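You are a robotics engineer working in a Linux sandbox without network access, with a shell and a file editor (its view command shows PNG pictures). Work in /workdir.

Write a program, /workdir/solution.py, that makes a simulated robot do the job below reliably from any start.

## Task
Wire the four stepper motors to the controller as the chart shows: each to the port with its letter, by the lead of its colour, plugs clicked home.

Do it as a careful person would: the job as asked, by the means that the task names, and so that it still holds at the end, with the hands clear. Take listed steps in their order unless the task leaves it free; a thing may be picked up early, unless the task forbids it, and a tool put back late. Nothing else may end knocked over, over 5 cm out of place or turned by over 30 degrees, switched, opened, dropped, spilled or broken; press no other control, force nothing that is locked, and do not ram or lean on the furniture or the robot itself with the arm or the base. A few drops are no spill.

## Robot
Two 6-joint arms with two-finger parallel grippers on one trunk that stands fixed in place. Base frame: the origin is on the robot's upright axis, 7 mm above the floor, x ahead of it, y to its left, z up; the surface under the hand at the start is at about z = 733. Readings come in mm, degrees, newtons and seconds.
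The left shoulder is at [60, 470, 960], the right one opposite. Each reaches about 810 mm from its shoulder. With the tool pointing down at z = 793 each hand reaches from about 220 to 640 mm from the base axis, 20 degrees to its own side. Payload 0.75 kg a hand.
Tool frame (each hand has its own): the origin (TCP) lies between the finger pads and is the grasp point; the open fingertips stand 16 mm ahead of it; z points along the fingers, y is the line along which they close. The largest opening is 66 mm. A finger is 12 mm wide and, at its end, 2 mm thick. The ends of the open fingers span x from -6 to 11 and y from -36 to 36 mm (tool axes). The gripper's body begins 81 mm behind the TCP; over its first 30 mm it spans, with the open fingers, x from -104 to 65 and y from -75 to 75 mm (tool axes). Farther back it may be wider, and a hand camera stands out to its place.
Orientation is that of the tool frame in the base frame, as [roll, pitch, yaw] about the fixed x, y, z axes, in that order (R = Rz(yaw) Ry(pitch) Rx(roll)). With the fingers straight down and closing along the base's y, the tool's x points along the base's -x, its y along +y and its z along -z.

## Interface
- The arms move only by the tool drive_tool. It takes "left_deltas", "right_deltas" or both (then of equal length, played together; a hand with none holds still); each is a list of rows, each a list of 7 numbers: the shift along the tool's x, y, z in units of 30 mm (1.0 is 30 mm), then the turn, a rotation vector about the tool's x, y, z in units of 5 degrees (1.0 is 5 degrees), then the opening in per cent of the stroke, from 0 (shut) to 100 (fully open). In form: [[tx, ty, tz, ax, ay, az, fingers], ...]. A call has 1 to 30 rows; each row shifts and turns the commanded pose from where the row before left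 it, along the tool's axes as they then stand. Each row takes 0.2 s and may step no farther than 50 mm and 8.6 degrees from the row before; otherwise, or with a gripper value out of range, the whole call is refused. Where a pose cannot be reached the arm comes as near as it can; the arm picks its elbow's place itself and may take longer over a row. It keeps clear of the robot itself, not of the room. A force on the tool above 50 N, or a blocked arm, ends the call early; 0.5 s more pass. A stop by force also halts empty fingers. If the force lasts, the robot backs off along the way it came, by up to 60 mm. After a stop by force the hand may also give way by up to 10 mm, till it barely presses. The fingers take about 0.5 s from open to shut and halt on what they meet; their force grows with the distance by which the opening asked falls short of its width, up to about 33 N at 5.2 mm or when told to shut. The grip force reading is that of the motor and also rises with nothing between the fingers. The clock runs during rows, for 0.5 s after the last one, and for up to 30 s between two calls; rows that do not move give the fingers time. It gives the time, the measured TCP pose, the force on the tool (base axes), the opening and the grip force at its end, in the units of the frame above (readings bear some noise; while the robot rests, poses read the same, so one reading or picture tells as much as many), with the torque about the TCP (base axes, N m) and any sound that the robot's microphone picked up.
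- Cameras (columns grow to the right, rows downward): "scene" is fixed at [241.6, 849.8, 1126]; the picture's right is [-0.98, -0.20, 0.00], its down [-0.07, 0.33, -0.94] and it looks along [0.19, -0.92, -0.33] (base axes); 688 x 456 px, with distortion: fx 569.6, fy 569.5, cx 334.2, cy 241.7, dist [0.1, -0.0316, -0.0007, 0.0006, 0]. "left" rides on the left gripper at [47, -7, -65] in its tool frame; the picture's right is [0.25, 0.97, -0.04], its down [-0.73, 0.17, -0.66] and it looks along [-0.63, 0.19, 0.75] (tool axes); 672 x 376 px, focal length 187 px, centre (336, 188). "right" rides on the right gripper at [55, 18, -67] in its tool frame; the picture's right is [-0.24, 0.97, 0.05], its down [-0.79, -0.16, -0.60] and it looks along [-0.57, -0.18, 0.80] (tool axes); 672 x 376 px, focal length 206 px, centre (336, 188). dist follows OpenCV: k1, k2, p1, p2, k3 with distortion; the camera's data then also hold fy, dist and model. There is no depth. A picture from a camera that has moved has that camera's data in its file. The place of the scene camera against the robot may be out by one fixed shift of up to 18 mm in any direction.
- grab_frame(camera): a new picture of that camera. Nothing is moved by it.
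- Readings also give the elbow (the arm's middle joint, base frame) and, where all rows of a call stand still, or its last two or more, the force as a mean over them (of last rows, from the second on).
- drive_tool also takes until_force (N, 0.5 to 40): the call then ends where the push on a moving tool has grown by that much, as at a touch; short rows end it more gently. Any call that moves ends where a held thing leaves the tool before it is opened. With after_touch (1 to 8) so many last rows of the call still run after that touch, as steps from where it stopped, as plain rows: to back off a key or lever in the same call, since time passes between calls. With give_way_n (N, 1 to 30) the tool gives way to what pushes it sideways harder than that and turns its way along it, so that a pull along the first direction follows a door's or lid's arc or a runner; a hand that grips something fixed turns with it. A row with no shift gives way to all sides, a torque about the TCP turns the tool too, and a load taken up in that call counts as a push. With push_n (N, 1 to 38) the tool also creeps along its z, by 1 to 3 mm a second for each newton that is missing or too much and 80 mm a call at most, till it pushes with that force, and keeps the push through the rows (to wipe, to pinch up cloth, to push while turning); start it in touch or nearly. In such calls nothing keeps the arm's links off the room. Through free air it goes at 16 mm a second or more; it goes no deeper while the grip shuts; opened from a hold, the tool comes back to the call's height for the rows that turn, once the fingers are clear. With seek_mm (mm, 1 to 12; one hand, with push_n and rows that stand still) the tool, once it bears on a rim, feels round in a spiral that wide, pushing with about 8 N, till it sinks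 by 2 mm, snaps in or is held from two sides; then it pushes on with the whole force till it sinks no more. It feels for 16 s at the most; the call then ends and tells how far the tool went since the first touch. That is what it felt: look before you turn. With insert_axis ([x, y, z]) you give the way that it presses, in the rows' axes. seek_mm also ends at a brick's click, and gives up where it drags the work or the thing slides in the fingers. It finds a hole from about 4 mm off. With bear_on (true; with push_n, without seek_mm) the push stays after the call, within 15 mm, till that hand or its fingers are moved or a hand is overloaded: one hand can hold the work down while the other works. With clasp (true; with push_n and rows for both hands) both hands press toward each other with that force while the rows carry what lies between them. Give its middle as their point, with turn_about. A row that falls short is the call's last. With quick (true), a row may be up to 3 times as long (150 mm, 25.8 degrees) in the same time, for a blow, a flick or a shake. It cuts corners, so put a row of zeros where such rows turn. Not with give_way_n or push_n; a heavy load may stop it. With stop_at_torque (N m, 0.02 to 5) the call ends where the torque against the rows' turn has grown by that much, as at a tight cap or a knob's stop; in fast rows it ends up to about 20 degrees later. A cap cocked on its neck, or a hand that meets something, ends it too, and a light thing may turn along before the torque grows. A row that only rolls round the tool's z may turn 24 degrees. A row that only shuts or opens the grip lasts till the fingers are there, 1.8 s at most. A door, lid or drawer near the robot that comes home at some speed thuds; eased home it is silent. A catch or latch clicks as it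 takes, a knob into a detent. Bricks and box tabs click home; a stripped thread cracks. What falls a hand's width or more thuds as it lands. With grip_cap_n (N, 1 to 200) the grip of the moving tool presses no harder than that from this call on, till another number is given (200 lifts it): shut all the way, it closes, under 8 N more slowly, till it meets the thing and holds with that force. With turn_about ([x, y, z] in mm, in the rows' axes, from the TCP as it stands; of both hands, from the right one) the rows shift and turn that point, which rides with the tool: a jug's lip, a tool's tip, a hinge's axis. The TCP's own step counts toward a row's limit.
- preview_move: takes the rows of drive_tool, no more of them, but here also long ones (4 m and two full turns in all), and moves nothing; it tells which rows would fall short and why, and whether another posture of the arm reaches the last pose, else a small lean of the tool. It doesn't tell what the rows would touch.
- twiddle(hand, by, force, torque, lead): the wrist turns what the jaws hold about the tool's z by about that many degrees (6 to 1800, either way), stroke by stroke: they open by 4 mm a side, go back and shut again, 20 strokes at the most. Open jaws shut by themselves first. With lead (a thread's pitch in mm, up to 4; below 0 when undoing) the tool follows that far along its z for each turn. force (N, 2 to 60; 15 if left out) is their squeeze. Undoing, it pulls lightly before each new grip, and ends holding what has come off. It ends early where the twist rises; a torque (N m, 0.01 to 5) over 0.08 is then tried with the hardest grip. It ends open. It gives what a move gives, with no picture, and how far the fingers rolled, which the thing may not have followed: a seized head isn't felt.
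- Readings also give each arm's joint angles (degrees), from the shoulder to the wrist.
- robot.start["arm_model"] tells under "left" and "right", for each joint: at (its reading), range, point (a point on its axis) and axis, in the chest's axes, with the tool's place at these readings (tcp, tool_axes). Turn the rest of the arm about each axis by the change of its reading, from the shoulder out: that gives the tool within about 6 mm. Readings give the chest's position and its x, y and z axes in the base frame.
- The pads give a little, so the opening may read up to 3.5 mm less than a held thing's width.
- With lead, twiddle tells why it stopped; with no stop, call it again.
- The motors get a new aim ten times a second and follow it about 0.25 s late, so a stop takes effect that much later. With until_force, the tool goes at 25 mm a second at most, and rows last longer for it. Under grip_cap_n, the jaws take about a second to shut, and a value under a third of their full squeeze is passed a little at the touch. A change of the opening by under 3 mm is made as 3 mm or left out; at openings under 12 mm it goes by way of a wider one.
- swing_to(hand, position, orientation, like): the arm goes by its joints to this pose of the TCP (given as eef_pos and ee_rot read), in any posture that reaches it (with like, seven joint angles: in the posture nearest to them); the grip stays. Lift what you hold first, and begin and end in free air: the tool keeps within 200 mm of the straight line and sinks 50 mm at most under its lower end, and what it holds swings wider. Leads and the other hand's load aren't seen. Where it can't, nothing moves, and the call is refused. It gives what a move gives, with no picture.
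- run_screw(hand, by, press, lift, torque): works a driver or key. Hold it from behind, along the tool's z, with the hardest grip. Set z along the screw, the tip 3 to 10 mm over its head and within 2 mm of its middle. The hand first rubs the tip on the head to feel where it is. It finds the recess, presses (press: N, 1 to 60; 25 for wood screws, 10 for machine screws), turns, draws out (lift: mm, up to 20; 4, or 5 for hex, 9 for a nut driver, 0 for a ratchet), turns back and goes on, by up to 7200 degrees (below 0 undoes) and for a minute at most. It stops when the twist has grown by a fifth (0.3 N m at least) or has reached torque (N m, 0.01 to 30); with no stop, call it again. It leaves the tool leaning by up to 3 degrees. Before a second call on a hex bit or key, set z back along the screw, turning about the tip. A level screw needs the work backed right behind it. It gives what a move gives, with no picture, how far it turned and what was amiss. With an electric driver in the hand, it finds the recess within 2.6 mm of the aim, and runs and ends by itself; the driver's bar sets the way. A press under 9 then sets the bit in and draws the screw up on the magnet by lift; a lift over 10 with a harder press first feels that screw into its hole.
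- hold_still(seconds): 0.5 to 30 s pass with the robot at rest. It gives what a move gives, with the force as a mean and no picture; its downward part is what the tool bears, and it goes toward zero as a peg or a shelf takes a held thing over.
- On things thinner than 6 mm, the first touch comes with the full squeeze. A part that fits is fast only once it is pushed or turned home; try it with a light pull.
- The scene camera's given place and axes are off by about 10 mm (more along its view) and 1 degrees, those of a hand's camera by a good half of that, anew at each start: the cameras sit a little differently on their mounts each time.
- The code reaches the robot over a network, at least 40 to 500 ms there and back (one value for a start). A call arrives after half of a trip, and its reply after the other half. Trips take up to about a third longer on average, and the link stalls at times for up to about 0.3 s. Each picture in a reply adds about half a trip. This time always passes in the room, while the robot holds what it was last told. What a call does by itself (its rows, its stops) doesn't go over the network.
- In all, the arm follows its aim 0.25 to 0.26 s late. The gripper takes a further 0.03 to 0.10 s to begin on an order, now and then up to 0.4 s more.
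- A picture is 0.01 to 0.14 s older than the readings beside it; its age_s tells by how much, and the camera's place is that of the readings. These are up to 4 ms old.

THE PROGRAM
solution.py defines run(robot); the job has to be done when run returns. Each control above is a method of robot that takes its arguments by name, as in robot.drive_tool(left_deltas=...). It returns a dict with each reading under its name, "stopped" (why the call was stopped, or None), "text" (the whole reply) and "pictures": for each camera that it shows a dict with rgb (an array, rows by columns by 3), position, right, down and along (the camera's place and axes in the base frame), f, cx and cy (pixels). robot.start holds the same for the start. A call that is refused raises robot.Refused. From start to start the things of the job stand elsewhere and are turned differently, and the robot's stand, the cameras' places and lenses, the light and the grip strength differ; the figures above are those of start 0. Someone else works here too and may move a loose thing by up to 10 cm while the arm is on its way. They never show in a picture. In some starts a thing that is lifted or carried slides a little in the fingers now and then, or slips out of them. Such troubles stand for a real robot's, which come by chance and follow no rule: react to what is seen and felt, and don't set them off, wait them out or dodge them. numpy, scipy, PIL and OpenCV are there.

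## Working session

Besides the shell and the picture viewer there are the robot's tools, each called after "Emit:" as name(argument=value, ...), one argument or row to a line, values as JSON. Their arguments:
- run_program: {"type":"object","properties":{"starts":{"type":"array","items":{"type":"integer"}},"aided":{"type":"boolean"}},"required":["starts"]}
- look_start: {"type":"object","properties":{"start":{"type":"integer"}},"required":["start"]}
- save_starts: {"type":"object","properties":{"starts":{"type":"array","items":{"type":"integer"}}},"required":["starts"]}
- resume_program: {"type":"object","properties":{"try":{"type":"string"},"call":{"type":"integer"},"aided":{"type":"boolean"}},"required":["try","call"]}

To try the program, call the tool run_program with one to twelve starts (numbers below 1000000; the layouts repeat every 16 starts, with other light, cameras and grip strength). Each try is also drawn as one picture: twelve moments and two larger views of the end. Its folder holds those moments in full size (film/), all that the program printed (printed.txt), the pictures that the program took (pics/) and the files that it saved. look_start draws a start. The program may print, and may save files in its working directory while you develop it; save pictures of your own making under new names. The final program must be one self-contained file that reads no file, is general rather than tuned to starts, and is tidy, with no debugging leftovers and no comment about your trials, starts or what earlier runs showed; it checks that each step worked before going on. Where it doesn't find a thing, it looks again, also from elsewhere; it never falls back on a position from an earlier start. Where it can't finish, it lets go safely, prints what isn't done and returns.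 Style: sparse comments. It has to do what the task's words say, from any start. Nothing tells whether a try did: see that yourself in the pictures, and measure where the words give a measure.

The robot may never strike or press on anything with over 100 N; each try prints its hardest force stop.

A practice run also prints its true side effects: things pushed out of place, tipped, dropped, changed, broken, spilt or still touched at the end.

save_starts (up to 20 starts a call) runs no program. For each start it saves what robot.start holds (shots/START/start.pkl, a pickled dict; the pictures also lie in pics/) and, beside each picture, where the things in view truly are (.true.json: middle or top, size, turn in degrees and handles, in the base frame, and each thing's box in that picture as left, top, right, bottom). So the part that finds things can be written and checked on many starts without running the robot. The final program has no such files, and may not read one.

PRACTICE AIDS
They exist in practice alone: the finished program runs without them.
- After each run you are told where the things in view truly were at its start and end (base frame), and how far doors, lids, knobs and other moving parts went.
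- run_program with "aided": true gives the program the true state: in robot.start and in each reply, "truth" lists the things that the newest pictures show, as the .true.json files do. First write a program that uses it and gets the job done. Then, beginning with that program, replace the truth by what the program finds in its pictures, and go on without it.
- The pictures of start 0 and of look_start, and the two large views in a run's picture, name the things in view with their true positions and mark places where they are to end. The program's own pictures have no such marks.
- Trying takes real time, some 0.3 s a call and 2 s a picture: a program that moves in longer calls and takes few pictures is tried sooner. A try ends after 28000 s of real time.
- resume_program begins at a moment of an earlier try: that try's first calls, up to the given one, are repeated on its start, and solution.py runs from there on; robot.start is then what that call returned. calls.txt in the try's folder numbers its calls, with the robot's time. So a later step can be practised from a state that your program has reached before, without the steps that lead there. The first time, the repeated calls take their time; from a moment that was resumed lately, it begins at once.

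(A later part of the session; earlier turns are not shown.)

```bash
cd /workdir && cat src/c_vision.py
```

```text
# ---------------------------------------------------------------- pictures

COLOURS = ("red", "yellow", "green", "blue")
TIP_Z, TIP_X = 16.0, (-1.6, 8.3)


def ramp(x, low, high):
    return np.clip((x - low) / (high - low), 0, 1)


def sample(image, uv, mode=cv2.INTER_LINEAR):
    uv = np.asarray(uv, np.float32)
    return cv2.remap(image, uv[..., 0], uv[..., 1], mode)


def fill_hull(image, uv, value):
    hull = cv2.convexHull(np.round(np.clip(uv, -3000, 3000) * 8).astype(np.int32))
    cv2.fillConvexPoly(image, hull, value, shift=3)


def finger_sections(width, side):
    """Corners of a finger's cross-sections in the tool frame, from the tip back."""
    sections = [(TIP_Z, TIP_X, (0, 1.7)), (-32, (-19, 19), (4.5, 23)), (-50, (-27, 28), (6, 36)),
                (-81, (-27, 28), (8, 40))]
    return [np.array([(x, side * (width / 2 + y), z) for x in xs for y in ys]) for z, xs, ys in sections]


class View:
    """A hand camera's picture, with the arm's readings and the colour maps made from it."""

    def __init__(self, picture, arm):
        self.rgb = np.asarray(picture["rgb"], np.float32)
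        self.f, self.centre = picture["f"], np.array([picture["cx"], picture["cy"]]) - 0.5
        axes = np.array([picture["right"], picture["down"], picture["along"]]).T
        self.arm, self.q, self.width = arm, arm.q, arm.width
        self.mount = inv(arm.chain.tool(self.q)) @ pose(picture["position"], Rotation.from_matrix(axes).as_matrix())
        self.maps = {}

    @property
    def cam(self):
        return self.arm.true_tool(self.q) @ self.in_tool

    @property
    def in_tool(self):
        return self.mount @ step(self.arm.error[-6:])

    def pixels(self, points):
        uv = points[..., :2] / np.maximum(points[..., 2:], 2) * self.f + self.centre
        return np.clip(uv, -5000, 5000)

    def on_plane(self, uv, z):
        """Where the rays of these pixels meet a level plane; far away if they don't."""
        cam = self.cam
        rays = np.concatenate([(uv - self.centre) / self.f, np.ones_like(uv[..., :1])], -1) @ cam[:3, :3].T
        return cam[:3, 3] + rays * (z - cam[2, 3]) / np.minimum(rays[..., 2:], -1e-3)

    def at(self, name, points):
        """A map's values at a grid of points in the room."""
        return sample(self[name], self.pixels(apply(inv(self.cam), points)))

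    def __getitem__(self, name):
        if name not in self.maps:
            self.maps[name] = np.asarray(self.make(name), np.float32)
        return self.maps[name]

    def make(self, name):
        r, g, b = cv2.split(self.rgb)
        if name == "grey":
            return (r + g + b) / 3
        if name == "pale":
            return np.minimum(np.minimum(r, g), b)
        if name == "clear":
            mask = np.ones(r.shape, np.uint8)
            for side in (1, -1):
                uv = [self.pixels(apply(inv(self.in_tool), s)) for s in finger_sections(self.width, side)]
                for near, far in zip(uv, uv[1:]):
                    fill_hull(mask, np.r_[near, far], 0)
            return cv2.erode(mask, np.ones((5, 5), np.uint8))
        if name == "tint":
            logs = np.log(cv2.GaussianBlur(self.rgb, (0, 0), 0.7) + 6)
            return logs[..., [0, 2]] - logs[..., [1]]
        if name == "mat tint":
            uv = np.stack(np.meshgrid(np.arange(0.0, r.shape[1], 4), np.arange(0.0, r.shape[0], 4)), -1)
            tint = self["tint"][::4, ::4]
            mat = self.arm.bench.on_mat(self.on_plane(uv, self.arm.bench.height)) & (self["clear"][::4, ::4] > 0)
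            mat &= (tint[..., 0] < -0.1) & (self["grey"][::4, ::4] > 20)
            if mat.sum() > 300:
                self.arm.mat_tint = np.median(tint[mat], 0)
            return self.arm.mat_tint
        u, v = cv2.split(self["tint"])
        mu, mv = self["mat tint"]
        if name.endswith(" edge"):
            return {"red": r - g, "yellow": (r + g) / 2 - b, "blue": b - np.maximum(g, r),
                    "green": g - np.maximum(r * np.exp(-mu), b * np.exp(-mv))}[name[:-5]]
        lit = ramp(np.maximum(np.maximum(r, g), b), 15, 30)
        if name == "red":
            return lit * ramp(u, 0.4, 0.7) * ramp(v, -0.9, -0.6) * ramp(v, 0.6, 0.4)
        if name == "yellow":
            return lit * ramp(v - mv / 2, -0.3, -0.6) * ramp(u, -0.2, -0.03) * ramp(u, 0.65, 0.45)
        if name == "blue":
            return lit * ramp(v - mv / 2, 0.2, 0.45) * ramp(u, 0.0, -0.2)
        if name == "green":
            return lit * ramp(np.minimum(0.75 * (mu - u), 1.3 * (mv - v)), 0.1, 0.26)
        if name == "white":
            return ramp(np.hypot(u + 0.02, v - mv / 4), 0.28, 0.16) * self["pale"]
        if name == "flat":
            mat = lit * ramp(np.hypot(0.8 * (u - mu + 0.02), v - mv), 0.17, 0.11)
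            shade = np.percentile(np.r_[self["grey"][mat * self["clear"] > 0.9], 100], 70)
            return np.max([mat * ramp(self["grey"], 1.5 * shade, 1.25 * shade), *(self[c] for c in COLOURS)], 0)
        raise KeyError(name)


# ---------------------------------------------------------------- fitting outlines

def panel(x, half, low, high, sense=1):
    """Edges (start, end, way to the bright side) of an upright rectangle."""
    points = np.array([(x, half, high), (x, -half, high), (x, -half, low), (x, half, low)], float)
    return [(a, b, sense * (points.mean(0) - (a + b) / 2)) for a, b in zip(points, np.roll(points, -1, 0))]


def silhouette(box, eye, radius=0.0):
    """Edges of a bright, rounded box's outline, keyed by the two faces (axis, end) that meet there."""
    box = np.add(box, [[radius], [-radius]])
    seen = np.array([eye < box[0], eye > box[1]])
    edges = {}
    for (i, j), a, b in itertools.product(((0, 1), (0, 2), (1, 2)), (0, 1), (0, 1)):
        if seen[a, i] != seen[b, j]:
            ends = box.copy()
            ends[:, i], ends[:, j] = box[a, i], box[b, j]
            inward, across = box.mean(0) - ends.mean(0), np.cross(ends[1] - ends[0], ends[0] - eye)
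            edges[i, a, j, b] = (*(ends - radius * np.sign(across @ inward) * across / norm(across)), inward)
    return edges


class Shape:
    """A rigid thing, made of like units at fixed anchors; a unit's size may vary."""
    anchors = np.zeros((1, 3))
    solids = ()
    behind_fingers = True
    spacing = 4

    def edges(self, eye):
        """Pairs of a map's name and the unit's edges that show in it."""
        raise NotImplementedError

    def boxes(self, size):
        return [anchor + size * np.array(box) for anchor in self.anchors for box in self.solids]

    def probes(self, view, T, size):
        """Visible points along the edges: anchor, offset from it, pixel, normal and map name."""
        eye = inv(T)[:3, 3]
        rows = [(anchor, edge, name) for anchor in self.anchors
                for name, edges in self.edges((eye - anchor) / size) for edge in edges]
        anchor, edge, name = (np.array(column) for column in zip(*rows))
        ends = view.pixels(apply(T, anchor[:, None] + size * edge[:, :2]))
        length = np.maximum(norm(ends[:, 0] - ends[:, 1]), 3)
        count = np.clip((length - 3) / self.spacing, 1, 14).astype(int)
        t = np.concatenate([0.5 + ((np.arange(n) + 0.5) / n - 0.5) * (1 - 3 / px) for n, px in zip(count, length)])
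        anchor, edge, name = (np.repeat(column, count, 0) for column in (anchor, edge, name))
        along = edge[:, 1] - edge[:, 0]
        offset = edge[:, 0] + t[:, None] * along
        points = anchor + size * offset
        uv = view.pixels(apply(T, points))
        normal = (view.pixels(apply(T, points + 0.01 * along)) - uv)[:, ::-1] * [1, -1]
        bright = view.pixels(apply(T, points + 0.01 * edge[:, 2])) - uv
        normal *= (np.sign((bright * normal).sum(1)) / (norm(normal) + 1e-12))[:, None]
        seen = (apply(T, points)[:, 2] > 15) & (uv > 5).all(1) & (uv < 2 * view.centre - 5).all(1)
        seen &= ~hidden(eye, points, self.boxes(size))
        if self.behind_fingers:
            seen &= sample(view["clear"], uv[None])[0] > 0.9
        return anchor[seen], offset[seen], uv[seen], normal[seen], name[seen]


class Fingers(Shape):
    behind_fingers = False

    def __init__(self, width):
        self.half = width / 2

    def edges(self, eye):
        edges = []
        for s in (1, -1):
            back, front = (TIP_X[0], s * (self.half - 0.1), TIP_Z), (TIP_X[1], s * (self.half - 0.1), TIP_Z)
            outer = (TIP_X[1], s * (self.half + 1.6), TIP_Z)
            edges += [(back, front, EZ), (back, (-20, s * (self.half + 5), -35), -EX),
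                      (front, outer, EZ), (outer, (14.4, s * (self.half + 15.5), -15), EX)]
        return [("grey", edges)]


class Row(Shape):
    """Four sockets; the origin lies between them on their face, x into them, z up."""

    def __init__(self):
        self.taken = set()

    def boxes(self, size):
        plugs = [self.port(k, size) + size * np.array(box) for k in self.taken for box in PlugShape.solids]
        return super().boxes(size) + [box + [[-1], [1]] for box in plugs]


class Controller(Row):
    name, pitch, tag_x, tag_z = "controller", 45.0, 0.0, 24.0
    solids = (((1, -93, -30), (90, 93, 39)),)

    def port(self, k, size):
        return EY * (1.5 - k) * self.pitch * size

    def edges(self, eye):
        one = panel(0, 7.3, -4.25, 4.25, -1) + panel(0, 12.25, -9.55, 9.55) + panel(0.05, 12.2, 14.2, 33.75)
        edges = [(a + self.port(k, 1), b + self.port(k, 1), c) for k in range(4) for a, b, c in one]
        return [("grey", edges + [((1.3, 80, -30.1), (1.3, -80, -30.1), -EZ)])]


class Motors(Row):
    name, pitch, tag_x, tag_z = "motors", 65.0, 12.9, 20.5
    anchors = np.outer(1.5 - np.arange(4), EY) * pitch
    socket = ((0, -13.15, -9.65), (12.95, 13.15, 9.65))
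    solids = (socket, ((14, -17.4, -12), (55, 17.4, 37.8)), ((17, -21, -12), (55, 21, 37.8)),
              ((24, -10, 38), (44, 10, 64)))

    def port(self, k, size):
        return self.anchors[k]

    def edges(self, eye):
        edges = [e for key, e in silhouette(self.socket, eye).items() if key != (0, 1, 2, 1)]
        edges += panel(0, 7.2, -4.05, 4.05, -1) + panel(self.tag_x, 12.4, 10.7, 30)[1::2]
        edges.append(((12.95, 17.4, 38.3), (12.95, -17.4, 38.3), EX))
        for screw in itertools.product((18.75, 49.75), (15.5, -15.5), (38.3,)):
            for out, along in ((EX, EY), (EY, EX), (-EX, EY), (-EY, EX)):
                edges.append((screw + 2.05 * out - along / 2, screw + 2.05 * out + along / 2, out))
        return [("pale", edges)]


class PlugShape(Shape):
    """Origin where the white nose leaves the body, x along the nose."""
    body = ((-26, -8.7, -6.6), (0, 8.7, 6.6))
    nose = ((0, -6.5, -3.6), (9, 6.5, 3.6))
    collar = ((-34, -4, -4), (-26, 4, 4))
    solids = (body, nose, collar)
    spacing = 2.5

    def __init__(self, colour, seated):
        self.colour, self.seated = colour, seated

    def edges(self, eye):
        nose = [edge for key, edge in silhouette(self.nose, eye, 0.4).items() if key[:2] != (0, 0) and not self.seated]
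        return [(self.colour + " edge", silhouette(self.body, eye, 1.45).values()), ("pale", nose)]

    def boxes(self, size):
        return [box + [[cut], [-cut]] for box, cut in zip(super().boxes(size), (0.8, 0.4, 0))]


def find_edges(view, uv, normal, names, reach):
    """The nearest strong rise along each normal: its pixel, and a weight that is 0 where there is none."""
    s = np.arange(-reach - 1, reach + 1.01, 0.5)
    profile = np.zeros((len(uv), len(s)))
    for name in set(names):
        k = names == name
        line, across = uv[k, None] + s[:, None] * normal[k, None], normal[k, None, ::-1] * [1, -1]
        profile[k] = sum(sample(view[name], line + d * across, cv2.INTER_CUBIC) for d in (-1, 0, 1)) / 3
    slope, s = profile[:, 2:] - profile[:, :-2], s[2:-2]
    mid = slope[:, 1:-1]
    score = np.where((mid >= slope[:, 2:]) & (mid > slope[:, :-2]), mid, 0) * np.exp(-0.5 * (s / reach) ** 2)
    i, k = np.arange(len(uv)), score.argmax(1)
    a, b, c = slope[i, k], slope[i, k + 1], slope[i, k + 2]
    offset = s[k] + 0.25 * np.clip((a - c) / np.minimum(a - 2 * b + c, -1e-6), -1, 1)
    return uv + offset[:, None] * normal, np.minimum(b / 15, 1) * (score[i, k] > 3)


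class Fit:
    """A shape's pose in the camera's frame and its size, refined on the edges in one or more pictures.

    spread gives how far the first guess may be out: mm (3), degrees (3) in the shape's axes, and size.
    """

    def __init__(self, pairs, T, size, spread, reaches=(4, 3, 2, 1.5)):
        x, prior = np.zeros(8), 1 / np.r_[spread, 0.2] ** 2
        self.T, self.size, self.count, self.share = T, size, 0, 0.0
        for reach in reaches:
            found = []
            for view, shape in pairs:
                anchor, offset, uv, normal, names = shape.probes(view, T @ step(x), size + x[6])
                if len(uv) > 8:
                    found.append((view, anchor, offset, normal, *find_edges(view, uv, normal, names, reach)))
            if not found:
                return
            strength = np.concatenate([f[-1] for f in found])

            def misfit(x):
                return x[7] + np.concatenate([((v.pixels(apply(T @ step(x), a + (size + x[6]) * o)) - uv) * n).sum(1)
                                              for v, a, o, n, uv, _ in found])

            for _ in range(3):
                r, J = jacobian(misfit, x)
                weight = 4 * strength / (1 + (r / (0.3 * reach)) ** 2)
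                information = J.T @ (J * weight[:, None])
                x = x - np.linalg.solve(information + np.diag(prior), J.T @ (weight * r) + prior * x)
        self.T, self.size = T @ step(x), size + x[6]
        self.count = int(((np.abs(misfit(x)) < 0.8) & (strength > 0)).sum())
        self.share = self.count / len(r)
        self.covariance = np.linalg.inv(information + np.diag([1e-4] * 6 + [1, prior[7]]))[:7, :7]
        self.found, self.bias = found, x[7]  #dbg


def best_lying(image, outlines, normal):
    """The number of the outline, given as pixels, that lies best on an image's edges."""
    image = np.sqrt(cv2.GaussianBlur(image, (0, 0), 1.2))
    slopes = np.dstack([cv2.Sobel(image, -1, 1, 0), cv2.Sobel(image, -1, 0, 1)])
    return np.clip((sample(slopes, outlines) * normal).sum(2), -6, 6).sum(1).argmax()


def slide(view, shape, T, size, reach):
    """Turns and stretches the line of sight to a shape until its outline lies best on the picture's edges."""
    anchor, offset, uv, normal, names = shape.probes(view, T, size)
    if len(uv) < 20:
        return T
    points, span = apply(T, anchor + size * offset), np.arange(-reach, reach + 0.1, 0.5)
    sight = (points / norm(points)[:, None]).mean(0)
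    across = np.linalg.svd(sight[None])[2][1:]
    turns = Rotation.from_rotvec(list(itertools.product(span, span)) @ across, degrees=True).as_matrix()
    shifts = np.outer(np.linspace(-2, 2, 7) * reach, sight)
    outlines = [view.pixels(np.float32(points + shift) @ np.float32(turns).transpose(0, 2, 1)) for shift in shifts]
    i, j = divmod(best_lying(view[names[0]], np.concatenate(outlines), normal), len(turns))
    return pose(R=turns[j]) @ shifted(T, shifts[i])


def search_fingers(views):
    """Fits the tool's pose in the camera's frame to the fingers' outlines, which are alike in all these views."""
    view, shape = views[0], Fingers(views[0].width)
    T, span = inv(view.mount), np.arange(-22.5, 23, 1.5)
    _, points, _, normal, _ = shape.probes(view, T, 1)
    shifts = np.array(list(itertools.product(span, span, 1.3 * span)))
    image = np.mean([view["grey"] for view in views], 0)
    T = shifted(T, shifts[best_lying(image, view.pixels(apply(T, points) + shifts[:, None]), normal)])
    return Fit([(view, shape) for view in views], T, 1.0, [3] * 3 + [0.7] * 3 + [1e-5])


def match(image, template):
    a, b = template.shape[0] // 2, template.shape[1] // 2
    grain = np.random.default_rng(0).normal(0, 0.5, image.shape).astype(np.float32)
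    return np.pad(cv2.matchTemplate(np.sqrt(image) + grain, template.astype(np.float32), cv2.TM_CCOEFF_NORMED),
                  ((a, a), (b, b)))


def upright_grid(x, ys, zs):
    return np.stack(np.broadcast_arrays(x, ys[None], zs[:, None]), -1)


def search_row(view, shape):
    """Finds four evenly spaced sockets with tags over them, anywhere ahead of the robot."""
    mm = 1.5
    ys, zs = np.arange(450, -450, -mm), np.arange(880, 680, -mm)
    Y, Z = np.meshgrid(np.arange(-9, 10) * mm, np.arange(-7, 8) * mm)

    def block(w, h):
        return ramp(abs(Y), w + mm / 2, w - mm / 2) * ramp(abs(Z), h + mm / 2, h - mm / 2)

    rows = []
    for x in range(460, 700, 20):
        socket = match(view.at("pale", upright_grid(x, ys, zs)), block(12.2, 9.3) - block(7, 4))
        tag = match(view.at("pale", upright_grid(x + shape.tag_x, ys, zs + shape.tag_z)),
                    block(12, 9.5) - 0.4 * block(6, 7))
        score = 0.6 * socket + 0.4 * cv2.dilate(tag, np.ones((3, 3)))
        peaks = np.argwhere((score == cv2.dilate(score, np.ones((11, 11)))) & (score > 0.35))
        peaks = sorted(sorted(peaks, key=lambda p: -score[tuple(p)])[:9], key=lambda p: p[1])
        for four in itertools.combinations(peaks, 4):
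            r, c = np.array(four).T
            gaps = np.diff(four, axis=0) * mm
            rise, run = gaps.mean(0) / shape.pitch
            bend = norm(gaps[0] - 2 * gaps[1] + gaps[2]) + abs(gaps[0, 0] - gaps[2, 0])
            if abs(run - 1) < 0.15 and abs(rise) < 0.25 and bend < 8:
                rows.append((score[r, c].mean() - 0.01 * bend, np.c_[[x] * 4, ys[c], zs[r]]))
    fits = []
    ports = np.array([shape.port(k, 1) for k in range(4)])
    for _, points in sorted(rows, key=lambda row: -row[0])[:3]:
        uv, T, x = view.pixels(apply(inv(view.cam), points)), inv(view.cam) @ pose(points.mean(0)), np.zeros(6)
        for _ in range(6):
            r, J = jacobian(lambda x: np.r_[(view.pixels(apply(T @ step(x), ports)) - uv).ravel(), x[3:] / 4], x)
            x = x - np.linalg.lstsq(J, r, rcond=None)[0]
        fits.append(Fit([(view, shape)], T @ step(x), 1.0, [30] * 3 + [6] * 3 + [0.04]))
    return max(fits, key=lambda fit: fit.share, default=None)


# ---------------------------------------------------------------- reading

STROKES = {"X": [[(-1, -1), (1, 1)], [(-1, 1), (1, -1)]],
           "Y": [[(-1, -1), (0, 0.1), (1, -1)], [(0, 0.1), (0, 1)]],
           "Z": [[(-0.85, -1), (0.85, -1), (-0.9, 1), (0.9, 1)]],
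           "E": [[(0.85, -1), (-0.75, -1), (-0.75, 1), (0.9, 1)], [(-0.75, 0), (0.75, 0)]]}


def letter_scores(view, centre, height):
    """How well each letter of about this height fits on the upright face at a pose."""
    span = np.arange(22, -23, -1) * height / 20
    patch = view.at("grey", apply(centre, upright_grid(0, span, span)))
    scores = []
    for strokes in STROKES.values():
        best = -1
        for tall, wide in itertools.product((7.5, 8.5, 9.5), (0.7, 0.85)):
            sheet = np.full((96, 96), 255, np.uint8)
            cv2.polylines(sheet, [np.int32(np.round(48 + 4 * tall * np.multiply(s, (wide, 1)))) for s in strokes],
                          False, 0, 12)
            template = cv2.GaussianBlur(cv2.resize(sheet, (24, 24), interpolation=cv2.INTER_AREA), (0, 0), 1.0)
            best = max(best, cv2.matchTemplate(patch, np.float32(template), cv2.TM_CCOEFF_NORMED)[5:-5, 5:-5].max())
        scores.append(best)
    return scores


def read_letters(scores):
    """The order of the four letters that fits four places best, or None if that isn't clear."""
    scores = np.array(scores)
    ranked = sorted(((scores[range(4), order].sum(), order) for order in itertools.permutations(range(4))))
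    (second, _), (best, order) = ranked[-2:]
    note("letters", [list(STROKES)[k] for k in order], best, best - second)  #dbg
    return [list(STROKES)[k] for k in order] if best > 2.4 and best - second > 0.15 else None


def read_chart(view, wall):
    """Maps each lead's colour to the letters at the controller's and the motor's end of its bar."""
    mm = 2.0
    ys, zs = np.arange(220, -220, -mm), np.arange(400, 90, -mm)
    grid = apply(wall, upright_grid(0, ys, zs))
    ends = [[], []]
    for colour in COLOURS:
        mask = cv2.morphologyEx(np.uint8(view.at(colour, grid) > 0.4), cv2.MORPH_OPEN, np.ones((5, 5), np.uint8))
        r, c = np.nonzero(mask)
        length = np.ptp(c) * mm if len(c) else 0
        if length < 120:
            return None
        for scores, tip, out in zip(ends, (c.min(), c.max()), (1, -1)):
            place = (0, ys[tip] + out * 0.145 * length, zs[r[abs(c - tip) < 8]].mean())
            scores.append(letter_scores(view, wall @ pose(place), 0.145 * length))
    ports, motors = read_letters(ends[0]), read_letters(ends[1])
    return ports and motors and dict(zip(COLOURS, zip(ports, motors)))


# ---------------------------------------------------------------- finding plugs

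def level_grid(xs, ys, z):
    return np.stack(np.broadcast_arrays(xs[None], ys[:, None], z), -1)


def plug_stencils(eye, yaw, size, mm, n):
    """Weights for the colour map and the white map of a lying plug, as cast from eye on its mid plane."""
    T = level((0, 0, 0), yaw) @ pose(EX * 13 * size)
    masks = []
    for box in PlugShape.solids:
        points = apply(T, corners(*box) * size)
        masks.append(np.zeros((n, n), np.uint8))
        fill_hull(masks[-1], (eye + (points - eye) * eye[2] / (eye[2] - points[:, 2:]))[:, :2] / mm + n // 2, 1)
    body, nose, collar = (m > 0 for m in masks)
    if apply(inv(T), eye)[0] > 0:
        body &= ~nose
    nose, collar = nose & ~body, collar & ~body
    ring = (cv2.dilate(masks[0], np.ones((7, 7), np.uint8)) > 0) & ~body

    def mean(mask):
        return np.float32(mask) / max(mask.sum(), 4)

    return np.float32(mean(body) - 0.8 * mean(ring)), np.float32(mean(nose) - mean(collar))


def find_plugs(view, colour, low, high):
    """Plugs of a colour that lie between two corners of the bench: (score, pose), best first."""
    bench, mm, n, slack = view.arm.bench, 1.5, 57, 8
    z, pad = bench.height + 7 * bench.size, n // 2 + slack
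    xs, ys = (np.arange(a - pad * mm, b + pad * mm, mm) for a, b in zip(low[:2], high[:2]))
    grid = level_grid(xs, ys, z)
    tinted, white = view.at(colour, grid), view.at("white", grid)
    thickness = cv2.GaussianBlur(cv2.distanceTransform(np.uint8(tinted > 0.5), cv2.DIST_L2, 5), (0, 0), 1.5) * mm
    peaks = np.argwhere((thickness == cv2.dilate(thickness, np.ones((21, 21)))) & (thickness > 4.5))
    peaks = [p for p in peaks if (p >= pad).all() and (p < np.array(tinted.shape) - pad).all()]
    plugs = []
    for r, c in sorted(peaks, key=lambda p: -thickness[tuple(p)])[:6]:
        window = np.s_[r - pad:r + pad + 1, c - pad:c + pad + 1]
        grey = view.at("grey", grid[window])
        shade = np.percentile(grey[tinted[window] > 0.5], 75) * (0.72 if colour == "yellow" else 1)
        bright = np.float32(ramp(white[window], 1.1 * shade, 1.8 * shade) - 0.5 * ramp(grey, 0.8 * shade, 0.5 * shade))
        eye, options = view.cam[:3, 3] - grid[r, c], []
        for yaw in range(-180, 180, 8):
            body, nose = plug_stencils(eye, yaw, bench.size, mm, n)
            score = (cv2.matchTemplate(tinted[window], body, cv2.TM_CCORR)
                     + 0.4 * cv2.matchTemplate(bright, nose, cv2.TM_CCORR))
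            _, top, _, (dc, dr) = cv2.minMaxLoc(score)
            options.append((top, yaw, r + dr - slack, c + dc - slack))
        top, yaw, r, c = max(options)
        if top > 0.6:
            plugs.append((top, level(grid[r, c], yaw) @ pose(EX * 13 * bench.size)))
    return sorted(plugs, key=lambda plug: -plug[0])


def fit_plug(view, colour, guesses, spread, seated=False):
    """A plug's pose in the room, refined from the best of these guesses; None if it isn't there."""
    size, shape, fits = view.arm.bench.size, PlugShape(colour, seated), []
    for guess in guesses:
        fit = Fit([(view, shape)], inv(view.cam) @ guess, size, [*spread, 1e-4], (6, 4, 3, 2, 1.5))
        core = apply(view.cam @ fit.T, level_grid(np.arange(-22.0, -3), np.arange(-5.0, 6), 0) * size)
        area = max(view.at("clear", core).sum(), core[..., 0].size / 2)
        filled = sum(view.at(c, core).sum() / area * (1 if c == colour else -1) for c in COLOURS)
        note("  plug", fit.count, fit.share, filled, unstep(inv(guess) @ view.cam @ fit.T))  #dbg
        if filled > 0.5 and (seated or fit.share > 0.55) or filled > -0.1 and fit.share > 0.85 and fit.count > 20:
            fits.append(fit)
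    best = max(fits, key=lambda fit: fit.share + 0.15 * (fit is fits[0]), default=None)
    LOG["views"][-1].setdefault("plugs", []).append((colour, guesses[0], spread, view.cam @ (best or fit).T, view.arm.bench.x.copy()))  #dbg
    return best and view.cam @ best.T
```

```bash
cd /workdir && cat src/d_bench.py src/f_ground.py src/z_dev.py; cat edit.py build.py summ.py t28.py off.py
```

```text
# ---------------------------------------------------------------- the bench, and the arms' errors against it

ROWS = (Controller(), Motors())
ARM_SPREAD = np.r_[2, 1, 1, 3, 3, 3, 1e-3, 0.05, 0.05, 0.2, 0.2, 0.5, 6, 6, 8, 0.6, 0.6, 0.6]
SOCKET_HEIGHT = 28.5


class Bench:
    """Fits the two rows of sockets and both arms' joint and camera errors to all sightings of the rows."""

    def __init__(self):
        n = len(ARM_SPREAD)
        self.of_arm = {hand: np.arange(n) + k * n for k, hand in enumerate(HANDS)}
        self.of_row = {row: np.arange(5) + 2 * n + 5 * k for k, row in enumerate(ROWS)}
        self.mean = np.r_[np.zeros(2 * n), [0, 0, 0, 0, 1.0] * 2]
        self.spread = np.r_[ARM_SPREAD, ARM_SPREAD, [1e3, 1e3, 1e3, 30, 0.05] * 2]
        self.x = self.mean.copy()
        self.terms, self.seen = [], set()

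    def row_pose(self, row):
        x = self.x[self.of_row[row]]
        return level(x[:3], x[3])

    def socket(self, row, k):
        return self.row_pose(row) @ pose(row.port(k, self.x[self.of_row[row][4]]))

    @property
    def size(self):
        return np.mean([self.x[self.of_row[row][4]] for row in ROWS])

    @property
    def frame(self):
        """Midway between the rows, on the bench top."""
        return between(*map(self.row_pose, ROWS), 0.5) @ pose(-EZ * SOCKET_HEIGHT)

    @property
    def height(self):
        return self.frame[2, 3]

    def on_mat(self, points):
        p = apply(inv(self.frame), points)
        return (p[..., 0] > -300) & (p[..., 0] < -10) & (abs(p[..., 1]) < 300)

    def expect(self, view, row, x):
        """A row's pose in a view's camera frame, and its size, for the arm's and the row's unknowns x."""
        error, place = x[:-5], x[-5:]
        cam = view.arm.true_tool(view.q, error) @ view.mount @ step(error[-6:])
        return inv(cam) @ level(place[:3], place[3]), place[4]

    def find(self, view, row):
        """A row's fit in a view; None unless it shows well."""
        T, size, best = inv(view.cam) @ self.row_pose(row), self.x[self.of_row[row][4]], None
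        if row not in self.seen or view.arm not in self.seen:
            fits = [search_row(view, row)]
        else:
            fits = (Fit([(view, row)], slide(view, row, T, size, reach), size, np.repeat([3, 0.7, 0.01], (3, 3, 1)) * (1 + reach / 3))
                    for reach in (0, 4, 10))
        for fit in fits:
            note("sight", view.arm.hand, row.name, fit and (fit.count, round(fit.share, 2), unstep(inv(T) @ fit.T)))  #dbg
            if fit and fit.count > 50 and fit.share > (best.share if best else 0.72):
                best = fit
                if fit.share > 0.87:
                    break
        return best

    def sight(self, view, row):
        """Looks for a row in a view and learns from it."""
        fit, index = self.find(view, row), np.r_[self.of_arm[view.arm.hand], self.of_row[row]]
        if fit is None:
            return False
        if row not in self.seen:
            self.mean[index[-5:-2]] = self.x[index[-5:-2]] = (view.cam @ fit.T)[:3, 3]
        self.seen |= {row, view.arm}

        def misfit(x):
            T, size = self.expect(view, row, x)
            return np.r_[unstep(inv(fit.T) @ T), size - fit.size]

        self.learn(index, misfit, fit.covariance + np.diag([0.5] * 3 + [0.2] * 3 + [0.006]) ** 2)
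        return True

    def sight_fingers(self, views):
        """Learns how the camera sits on the hand."""
        mount, fit = views[0].mount, search_fingers(views)
        note("fingers", fit.count, fit.share, unstep(views[0].in_tool @ fit.T), unstep(inv(mount @ fit.T)))  #dbg
        if fit.share > 0.6:
            self.learn(self.of_arm[views[0].arm.hand][-6:], lambda x: unstep(inv(mount @ step(x) @ fit.T)),
                       fit.covariance[:6, :6] + np.diag([0.25] * 3 + [0.3] * 3) ** 2)

    def learn(self, index, misfit, covariance):
        self.terms.append({"index": index, "misfit": misfit, "at": np.inf,
                           "whiten": np.linalg.inv(np.linalg.cholesky(covariance))})
        for n in range(5):
            normal, gradient = np.diag(self.spread ** -2.0), (self.x - self.mean) / self.spread ** 2
            for term in self.terms:
                i, x = term["index"], self.x[term["index"]]
                if np.abs(x - term["at"]).max() > 1.5:
                    term["at"], term["slope"] = x, term["whiten"] @ jacobian(term["misfit"], x)[1]
                r, J = term["whiten"] @ term["misfit"](x), term["slope"]
                weight = 1 if n == 0 and term is self.terms[-1] else 1 / (1 + r @ r / 40)
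                normal[np.ix_(i, i)] += weight * J.T @ J
                gradient[i] += weight * J.T @ r
            change = np.linalg.solve(normal, gradient)
            self.x = self.x - change
            if n and np.abs(change).max() < 0.05:
                break



# ---------------------------------------------------------------- what stands in the hand's way

def skin(near, far, spacing=7):
    """Points all over the sides of a prism between two outlines."""
    def fill(a, b):
        return np.linspace(a, b, int(norm(a - b).max() / spacing) + 2)

    rings = fill(np.array(near, float), np.array(far, float))
    return np.concatenate([fill(ring[k - 1], ring[k])[1:] for ring in rings for k in range(len(ring))])


def hand_points(opening):
    parts = []
    for side in (1, -1):
        sections = [s[[0, 1, 3, 2]] for s in finger_sections(opening, side)]
        parts += [skin(near, far, 5) for near, far in zip(sections, sections[1:])]
    for half, outline in ((62, ((-30, -81), (30, -81), (30, -150), (-30, -150))),
                          (30, ((30, -56), (72, -56), (72, -110), (30, -110))),
                          (23, ((-102, -94), (-60, -78), (-30, -110), (-113, -116)))):
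        parts.append(skin(*([(x, y, z) for x, z in outline] for y in (half, -half))))
    return np.concatenate(parts)


def touches(points, plugs):
    low = points[points[:, 2] < max((P[2, 3] for P in plugs), default=0) + 6]
    return any((abs(apply(inv(P), low) + [13, 0, 3]) < [19, 7.5, 9]).all(1).any() for P in plugs)


def disc(radius):
    return cv2.getStructuringElement(cv2.MORPH_ELLIPSE, (2 * radius + 1,) * 2)


class Ground:
    """Heights over the bench: the rows by their shapes, and anything else that isn't mat or lead as tall."""
    mm, tall = 3.0, 120.0
    xs, ys = np.arange(0, 720, mm), np.arange(-560, 680, mm)

    def __init__(self, bench, views):
        self.bench, self.plugs = bench, []
        self.grid = level_grid(self.xs, self.ys, bench.height + 3)
        flat = cv2.medianBlur(self.mosaic("flat", views, 4), 5) > 0.45
        x, y, _ = np.moveaxis(apply(inv(bench.frame), self.grid), -1, 0)
        front = -150 - (flat & (abs(y) < 200) & (x < -150)).sum() * self.mm ** 2 / 400
        right = -(flat & (abs(x + 160) < 100) & (y < 0)).sum() * self.mm ** 2 / 200
        self.inland = np.minimum(x - front, y - right)
        note("edges", front, right)  #dbg
        by_rows = (x > -18) & (y < 275) & (y > -310)
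        things = np.uint8(~flat & (self.inland > 3) & ~by_rows)
        things = cv2.dilate(cv2.erode(things, disc(2)), disc(3))
        heights = np.float32(np.where(things, self.tall, -2))
        heights[x > 115] = 1000
        for row in ROWS:
            for box in sorted(row.boxes(bench.size), key=lambda box: box[1, 2]):
                points = apply(bench.row_pose(row), corners(*box))
                fill_hull(heights, self.cells(points), float(points[:, 2].max() - bench.height + 3))
        self.heights = cv2.dilate(heights, disc(1))

    def mosaic(self, name, views, sharpness):
        """A map of the whole bench; the views that look down most steeply on a place count most."""
        votes = total = 0
        for view in views:
            sight = view.cam[:3, 3] - self.grid
            weight = view.at("clear", self.grid) * (sight[..., 2] / norm(sight)) ** sharpness
            votes, total = votes + weight * view.at(name, self.grid), total + weight
        return np.float32(votes / (total + 0.1 ** sharpness))

    def cord(self, colour, views):
        return (self.mosaic(colour, views, 16) > 0.25) & (self.inland > 0) & (self.heights < self.tall)

    def cord_end(self, cord, start):
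        """Follows a cord from near start to where it is last seen."""
        if not cord.any():
            return None
        band = cv2.dilate(np.uint8(cord), disc(3))
        _, labels = cv2.connectedComponents(band)
        cord = cord & (labels == np.bincount(labels[cord]).argmax())
        distance = np.where(cord, norm(self.grid - start), np.inf)
        reached = np.uint8(distance == distance.min())
        last = reached > 0
        while (cord & (reached == 0)).any():
            last = cord & (reached == 0)
            reached = cv2.dilate(reached, np.ones((3, 3), np.uint8)) & band
        return pose(self.grid[last][0])

    def cells(self, points):
        return (points[..., :2] - [self.xs[0], self.ys[0]]) / self.mm

    def value(self, image, points):
        c, r = np.clip(np.round(self.cells(points)), 0, [len(self.xs) - 1, len(self.ys) - 1]).astype(int).T
        return image[r, c]

    def clear(self, poses, points):
        """Whether these points of the tool keep off everything, the other plugs too, in all these poses."""
        return not any((p[:, 2] - self.bench.height < self.value(self.heights, p)).any() or touches(p, self.plugs)
                       for p in (apply(T, points) for T in poses))


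import pickle, time as _time, traceback
np.set_printoptions(precision=2, suppress=True, linewidth=220)
LOG = {"views": [], "moves": []}
CLOCK = [0.0, 0]
def note(*a):
    with open("notes.txt", "a") as f:
        print("%6.1f #%d" % tuple(CLOCK), *[round(float(x), 2) if isinstance(x, (float, np.floating)) else x for x in a], file=f)
def trace(arm, reply, options):
    CLOCK[0] = reply["time"]; CLOCK[1] += 1
    extra = [l for l in reply["text"].split("\n") if not l.startswith(("time", "left_", "right_", "chest", "left joints", "right joints", "stops so far"))]
    if extra: note("TEXT", extra)
    LOG["moves"].append(dict(hand=arm.hand, aim=arm.aim, q=arm.q, force=arm.force, width=arm.width, t=reply["time"], options=options, n=CLOCK[1], moment=reply[arm.hand + "_moment"], lag=arm.lag.copy(), truth=[t for t in reply.get("truth") or [] if "plug" in t["name"]]))
def keep(view, reply):
    CLOCK[1] += 1
    view.truth = reply.get("truth"); view.n = CLOCK[1]
    LOG["views"].append(dict(hand=view.arm.hand, q=view.q, width=view.width, x=view.arm.bench.x.copy(), n=CLOCK[1], truth=view.truth, tint=view.arm.mat_tint,
                             pic={k: v for k, v in reply["pictures"][view.arm.hand].items() if k != "rgb"}))
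_run = run
def run(robot):
    LOG["model"] = robot.start["arm_model"]; t = _time.process_time()
    try:
        _run(robot)
    except Exception:
        traceback.print_exc(file=__import__("sys").stdout); raise
    finally:
        note("cpu", _time.process_time() - t)
        pickle.dump(LOG, open("log.pkl", "wb"))
import re
def sub(f,a,b):
    s=open(f).read(); assert s.count(a)==1,(f,a,s.count(a)); open(f,'w').write(s.replace(a,b))
def func(f,name,new,indent='    '):
    s=open(f).read(); m=re.search(r'^%sdef %s\(.*?(?=^\n?%s(def |# ----|@)|^\n*\S|\Z)'%(indent,name,indent),s,re.S|re.M) if indent else re.search(r'^def %s\(.*?(?=^\n\n\S|\Z)'%name,s,re.S|re.M)
    assert m,name; open(f,'w').write(s[:m.start()]+new.strip('\n')+'\n'*bool(new.strip())+s[m.end():])
import glob,sys,re
final='final' in sys.argv
files=sorted(glob.glob('/workdir/src/[a-y]_*.py'))+[a for a in sys.argv[1:] if a.endswith('.py')]
src=''.join(open(f).read() for f in files)
if final: src=''.join(l for l in src.splitlines(True) if not l.rstrip().endswith('#dbg'))
else: src+=open('/workdir/src/z_dev.py').read()
compile(src,'solution.py','exec'); open('/workdir/solution.py','w').write(src); print(len(src.splitlines()),'lines')
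import sys,re,glob,collections
for run in sys.argv[1:]:
    for d in sorted(glob.glob(f'runs/{run}*')):
        try: L=open(d+'/notes.txt').read().split('\n')
        except: print(d,'no notes'); continue
        c=collections.Counter()
        for l in L:
            if ' WORK ' in l:
                for k in ('PLUG','MOVE','DRAG'):
                    if ' '+k+' ' in l: c[k]+=1
            if 'PROBE' in l: c['probe']+=1
            if 'REGRASP' in l: c['regrasp']+=1
            if 'INSERT True' in l: c['insT']+=1
            if 'INSERT False' in l: c['insF']+=1
            if 'TROUBLE' in l: c['T:'+l.split('TROUBLE ')[1][:30]]+=1
            if 'TEXT' in l:
                for k in ('snap','pop','thud','stopped','reach','crack'):
                    if k in l: c[k]+=1
        gaps=[float(l.split()[-2]) for l in L if ' GAP ' in l][-8:]
        cpu=[l.split()[-1] for l in L if ' cpu ' in l]
        print(d,dict(c),gaps,cpu)
from off import *
import off
pert=float(sys.argv[1]); rng=np.random.default_rng(int(sys.argv[2]))
for run in sys.argv[3:]:
    b,V=load(run); notes=open(run+'/notes.txt').read(); ns=[int(x) for x in re.findall(r'#(\d+) fingers \d',notes)]
    b.x=b.mean.copy(); out=[]; t=time.time()
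    for r in ROWS: r.taken=set()
    for h in HANDS:
        dq=rng.normal(size=6)*ARM_SPREAD[:6]*pert*.8; dm=step(rng.normal(size=6)*ARM_SPREAD[-6:]*pert*.8)
        for v in V:
            if v.arm.hand==h: v.q=v.q+dq; v.mount=v.mount@dm
    for h,n in zip(('right','left'),ns):
        W=[v for v in V if v.arm.hand==h and v.n<=n]
        miss=[(v,r) for v in W for r in ROWS if not b.sight(v,r)]; c=[2*len(W)-len(miss)]
        k=len(b.terms); b.sight_fingers(W); k=len(b.terms)-k
        for _ in range(2):
            for v in W: v.maps.pop('clear',None)
            miss=[(v,r) for v,r in miss if not b.sight(v,r)]; c.append(2*len(W)-len(miss))
        out.append((c,k,W[0].arm.error[[0,1,2,3,4,5,12,13,14]].round(1).tolist()))
    t=time.time()-t; E=[]
    for v in [v for v in V if v.n>60 and re.search(r'#%d sight'%v.n,notes) and v.width<20][:8]:
        row=ROWS['motors' in re.search(r'#%d sight .*'%v.n,notes)[0]]
        for r in ROWS: r.taken={k for k in range(4) if any(apart(P,b.socket(r,k))<14 for P in truth_plugs(v))}
        f=b.find(v,row); k=np.argmin([apart(b.socket(row,k),v.arm.true_tool(v.q)) for k in range(4)])
        E.append(round(float(norm(apply(v.cam@f.T,row.port(k,f.size))-b.socket(row,k)[:3,3])),1) if f else None)
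    print(run[5:],round(t),*out,E)
import glob,pickle,sys,time
for f in sorted(glob.glob('/workdir/src/[a-y]_*.py')): exec(compile(open(f).read(),f,'exec'))
np.set_printoptions(precision=2,suppress=True,linewidth=200)
from mont import mont
QUIET=[1]
def note(*a):
    if not QUIET[0]: print(*a)
class FakeArm:
    def __init__(s,hand,model,bench): s.hand=hand;s.chain=Chain(model,[0,0,960]);s.bench=bench;s.mat_tint=np.array([-.28,-.1])
    @property
    def error(s): return s.bench.x[s.bench.of_arm[s.hand]]
    def true_tool(s,q,e=None):
        e=s.error if e is None else e
        return s.chain.tool(q+e[:6]+e[6:12]*s.chain.weight(q))
def load_old(run):
    L,M,am=pickle.load(open(run+'/log.pkl','rb')); b=Bench(); A={h:FakeArm(h,am[h],b) for h in HANDS}; V={h:[] for h in HANDS}
    for l in L:
        h=l['h']
        if h=='scene': continue
        a=A[h];r=l['r'];a.q=a.chain.joints(pose(r[h+'_eef_pos'],Rotation.from_euler('xyz',r[h+'_ee_rot'],degrees=True).as_matrix()));a.width=r[h+'_width']
        if a.q is None: a.q=np.array(r[h+'_joint angles'])[JOINTS]
        v=View(l['pic'],a);v.truth=l['truth'];V[h].append(v)
    return b,V
def big(v,s=3): return cv2.resize(np.ascontiguousarray(v.rgb[...,::-1]).astype('u1'),None,fx=s,fy=s,interpolation=cv2.INTER_CUBIC)
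def dots(im,uv,s,c,r=20):
    for p in uv: cv2.circle(im,tuple(np.round(((p+.5)*s-.5)*16).astype(int).tolist()),r,c,-1,cv2.LINE_AA,4)
def crop(im,c,w,h):
    return cv2.getRectSubPix(im,(w,h),(float(c[0]),float(c[1])))
def load(run):
    L=pickle.load(open(run+'/log.pkl','rb')); b=Bench(); A={h:FakeArm(h,L['model'][h],b) for h in HANDS}; V=[]
    fs=[f for f in glob.glob(run+'/pics/*.png') if int(f.split('/')[-1].split('_')[0])>0 and 'scene' not in f.split('/')[-1]]
    fs.sort(key=lambda f:int(f.split('/')[-1].split('_')[0]))
    for l,f in zip(L['views'],fs):
        a=A[l['hand']];a.q=l['q'];a.width=l['width'];a.mat_tint=l['tint']
        v=View(dict(l['pic'],rgb=cv2.imread(f)[...,::-1]),a);v.truth=l['truth'];v.n=l['n'];v.x=l['x'];v.file=f;V.append(v)
    b.x=L['views'][-1]['x'].copy(); b.log=L; b.arms=A
    return b,V
def tagged(b,V,tag): return [v for v,l in zip(V,b.log['views']) if l.get('tag')==tag]
LOG={'views':[{}]}
def offline_job(run):
    b,V=load(run); j=Job.__new__(Job); j.bench=b; j.arms=[]; j.hand=hand_points(OPEN); j.ends=[]; j.arm=None
    for h in HANDS:
        a=Arm.__new__(Arm); a.hand=h;a.side=SIDE[h];a.bench=b;a.chain=b.arms[h].chain; j.arms.append(a)
    return j,b,V
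def truth_plugs(v,colour=None):
    out=[]
    for t in v.truth or []:
        if 'plug' in t['name'] and (colour is None or t['name'].startswith(colour)):
            out.append(level(t['centre'],t['yaw']+90)@pose(R=turn(EY*(90-t['tilt'])))@pose(EX*12.5*t['size'][2]/43))
    return out
def draw_plug(im,v,P,s,c,size=1,th=1):
    for box in PlugShape.solids[:2]:
        C=corners(*box)*size; uv=v.pixels(apply(inv(v.cam)@P,C))
        for i in range(8):
            for j in range(i):
                if bin(i^j).count('1')==1: cv2.line(im,*[tuple(np.round(((uv[k]+.5)*s-.5)*16).astype(int).tolist()) for k in (i,j)],c,th,cv2.LINE_AA,4)
def show(run,ns,s=2,w=520,h=400,cols=3,out='v/m.jpg',bv=None,draw=True):
    b,V=bv or load(run); ims=[]
    for v,l in zip(V,b.log['views']):
        if v.n in ns:
            im=big(v,s); c=v.centre*s
            for col,g,sp,P,x in l.get('plugs',[]):
                b.x=x
                if draw: draw_plug(im,v,P,s,(255,0,255),b.size)
                c=v.pixels(apply(inv(v.cam)@P,-8*EX))*s
            im=crop(im,c,w,h); cv2.putText(im,str(v.n),(5,20),0,.7,(255,255,255),2); ims.append(im)
    while len(ims)%cols: ims.append(ims[0]*0)
    cv2.imwrite(out,np.vstack([np.hstack(ims[i:i+cols]) for i in range(0,len(ims),cols)]),[1,88])
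if 'fit_lying' not in globals():
    def fit_lying(v,c,P): return fit_plug(v,c,[P, P @ pose(EZ * 2, turn(EX * 90))], LYING)
import re
def job_at(run,n,jbv=None):
    j,b,V=jbv or offline_job(run); notes=open(run+'/notes.txt').read()
    if not hasattr(j,'ground'):
        ne=int(re.search(r'#(\d+) edges',notes)[1]); j.ground=Ground(b,[v for v in V if v.n<=ne and v.cam[2,2]<-.3])
    m=re.search(r'#%d WORK (\w+) lead to (\w) of the (\w+) \[(.*?)\] (\S+)'%n,notes); c,l,rn=m[1],m[2],m[3]
    j.view=[v for v in V if v.n<=n][-1]
    e=End(c,ROWS[rn=='motors'],l,('XYZE','ZXEY')[rn=='motors'].index(l)); e.other=End(c,ROWS[rn!="motors"],l,("XYZE","ZXEY")[rn!="motors"].index(l)); e.place=level([float(x) for x in m[4].split()],float(m[5]))
    j.ground.plugs=[P for P in truth_plugs(j.view) if norm(P[:3,3]-e.place[:3,3])>12]
    return j,b,V,e
def draw_ground(j,e,extra=()):
    g=j.ground; im=cv2.applyColorMap(np.uint8(np.clip(g.heights+20+10*(g.inland>0),0,170)*1.5),cv2.COLORMAP_VIRIDIS); im=cv2.resize(im,None,fx=3,fy=3,interpolation=cv2.INTER_NEAREST)
    for P,c in [(P,(255,255,255)) for P in g.plugs]+[(e.place,(0,0,255))]+[(P,(0,255,255)) for P in extra]:
        for box in PlugShape.solids: fill_hull(im,g.cells(apply(P,corners(*box)))*3+1,c)
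    return np.ascontiguousarray(im.transpose(1,0,2)[::-1,::-1][:570])
def full(run,ns,cols=2,out='v/m.jpg',bv=None,s=1):
    b,V=bv or load(run); ims=[]; notes=open(run+'/notes.txt').read()
    for v,l in zip(V,b.log['views']):
        if v.n in ns:
            im=big(v,s); cv2.putText(im,str(v.n),(5,360*s),0,.7,(255,255,255),2); ims.append(im)
            m=re.search(r'#%d drag \S+ \[(.*?)\] \[(.*?)\]'%v.n,notes)
            if m:
                a,c=[tuple((v.pixels(apply(inv(v.cam),[float(x) for x in m[k].split()]))*s).astype(int).tolist()) for k in (1,2)]; cv2.arrowedLine(im,a,c,(255,0,255),1)
    while len(ims)%cols: ims.append(ims[0]*0)
    cv2.imwrite(out,np.vstack([np.hstack(ims[i:i+cols]) for i in range(0,len(ims),cols)]),[1,88])
```

```bash
cd /workdir && time python3 t28.py 1 0 runs/020* 2>&1 | cut -c1-330; python3 summ.py 020
```

```text
020_start10 2 ([10, 10, 10], 1, [0.0, 0.2, 1.4, 0.5, 0.5, -2.5, -3.8, 0.2, -4.5]) []
020_start13 10 ([0, 0, 0], 1, [0.0, 0.0, 0.0, 0.0, 0.0, 0.0, -6.3, 2.2, -0.3]) ([12, 12, 12], 1, [-0.0, 0.3, 0.5, 1.8, -0.4, -4.0, 6.8, 5.2, 5.2]) [0.5, 0.6, None, 0.5, 0.4, None, None, None]
020_start14 4 ([13, 13, 13], 1, [0.0, 0.5, -1.3, 1.2, -1.0, -1.3, -6.5, -7.8, -8.3]) ([12, 12, 12], 1, [-3.0, -0.9, -0.1, 2.2, 0.9, -3.8, 7.0, -6.1, -13.0]) [0.5, 0.2, 0.5, 0.3, 0.2, 0.7, 0.3, 0.1]
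020_start15 12 ([0, 0, 0], 1, [0.0, 0.0, 0.0, 0.0, 0.0, 0.0, 4.0, -6.6, -0.9]) ([5, 7, 7], 1, [-0.0, 0.6, -1.4, 3.9, 1.3, -3.7, 0.1, -6.3, -0.4]) [0.5, None, 0.4, None, 1.1, None, None, None]
020_start16 4 ([13, 13, 13], 1, [0.1, -0.2, 0.2, -1.5, -1.3, 1.1, 0.2, -3.8, 3.8]) ([13, 13, 13], 1, [-0.1, 1.0, 0.7, 1.9, -0.7, -3.8, 7.5, 2.1, 1.5]) [0.3, 0.5, 0.4, 0.8, 0.4, 0.4, 0.2, 0.4]
020_start18 5 ([13, 13, 13], 1, [0.0, -0.9, -0.1, 0.8, -3.0, -3.4, 15.4, -4.3, 0.4]) ([9, 11, 11], 1, [-0.7, 0.1, -0.4, 3.1, -1.9, 2.8, 3.7, -1.1, -5.8]) [2.0, 1.3, 1.2, 1.4, 1.5, 1.4, 1.2, 1.5]
020_start22 5 ([13, 14, 14], 1, [0.0, 0.0, 1.1, 7.4, -2.5, -0.9, 8.2, -0.5, -26.8]) ([11, 11, 11], 1, [-0.1, 1.1, 1.3, -2.4, 1.7, -8.5, -6.3, -0.2, 3.5]) [0.6, 0.1, 0.6, 0.5, 0.7, 0.6, 0.5, 0.8]
020_start24 4 ([12, 12, 12], 1, [0.0, 0.8, -0.5, 1.5, -0.7, 0.1, 1.6, -6.0, 6.4]) ([13, 13, 13], 1, [-4.3, -1.2, -0.4, 3.1, -1.4, 0.6, -2.0, 4.6, 4.3]) [0.5, 0.6, 0.7, 0.8, 0.7, 0.7, 0.5, 1.4]
runs/020_start10 {'reach': 1} [] ['2.41']
runs/020_start13 {'MOVE': 12, 'PLUG': 13, 'probe': 7, 'snap': 7, 'insT': 7, 'reach': 14, 'T:the left arm was stopped (out ': 14, 'DRAG': 7} [0.39, 0.37, 0.6, 0.2, 0.25, 0.59, 0.86, 1.17] ['43.57']
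runs/020_start14 {'PLUG': 8, 'probe': 8, 'snap': 8, 'insT': 8} [0.69, 0.92, 0.5, 0.3, 0.32, -0.21, 0.63, 0.36] ['22.14']
runs/020_start15 {'PLUG': 8, 'probe': 8, 'snap': 8, 'insT': 8, 'DRAG': 1} [0.34, 0.43, 0.17, 0.01, 0.39, -0.27, 0.31, 0.14] ['23.49']
runs/020_start16 {'DRAG': 6, 'PLUG': 12, 'probe': 13, 'snap': 10, 'insT': 10, 'MOVE': 4, 'stopped': 1, 'T:the right arm was stopped (sto': 1, 'pop': 2, "T:its plug isn't in the socket": 2, "T:the fingers didn't get its plu": 1, 'T:its plug has gone': 1, "T:the fingers didn't get its cor": 1} [1.07, 0.34, 0.52, 0.82, 0.36, 0.32, 0.7, 0.76] ['47.61']
runs/020_start18 {'MOVE': 2, 'T:its plug has moved': 1, 'PLUG': 10, 'probe': 23, 'snap': 8, 'insT': 8, 'insF': 5, 'stopped': 8, 'T:the right arm was stopped (sto': 4, 'T:the left arm was stopped (stop': 4} [-4.04, -2.81, 0.77, -0.03, 0.05, -2.74, -2.03, -1.28] ['39.14']
runs/020_start22 {'DRAG': 5, 'PLUG': 10, 'probe': 9, 'snap': 8, 'insT': 8, 'MOVE': 1, 'T:its plug has gone': 2} [0.35, 0.11, -0.0, -1.43, 0.4, 0.02, 0.45, 0.08] ['30.37']
runs/020_start24 {'PLUG': 10, 'snap': 8, 'probe': 8, 'insT': 8, 'DRAG': 3, 'MOVE': 4, 'reach': 4, 'T:the left arm was stopped (out ': 2, 'T:the right arm was stopped (out': 2} [0.59, 0.57, 0.88, 0.35, 0.57, 0.48, 0.61, 0.58] ['33.06']
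real	0m56.210s
user	0m55.460s
sys	0m1.299s
```

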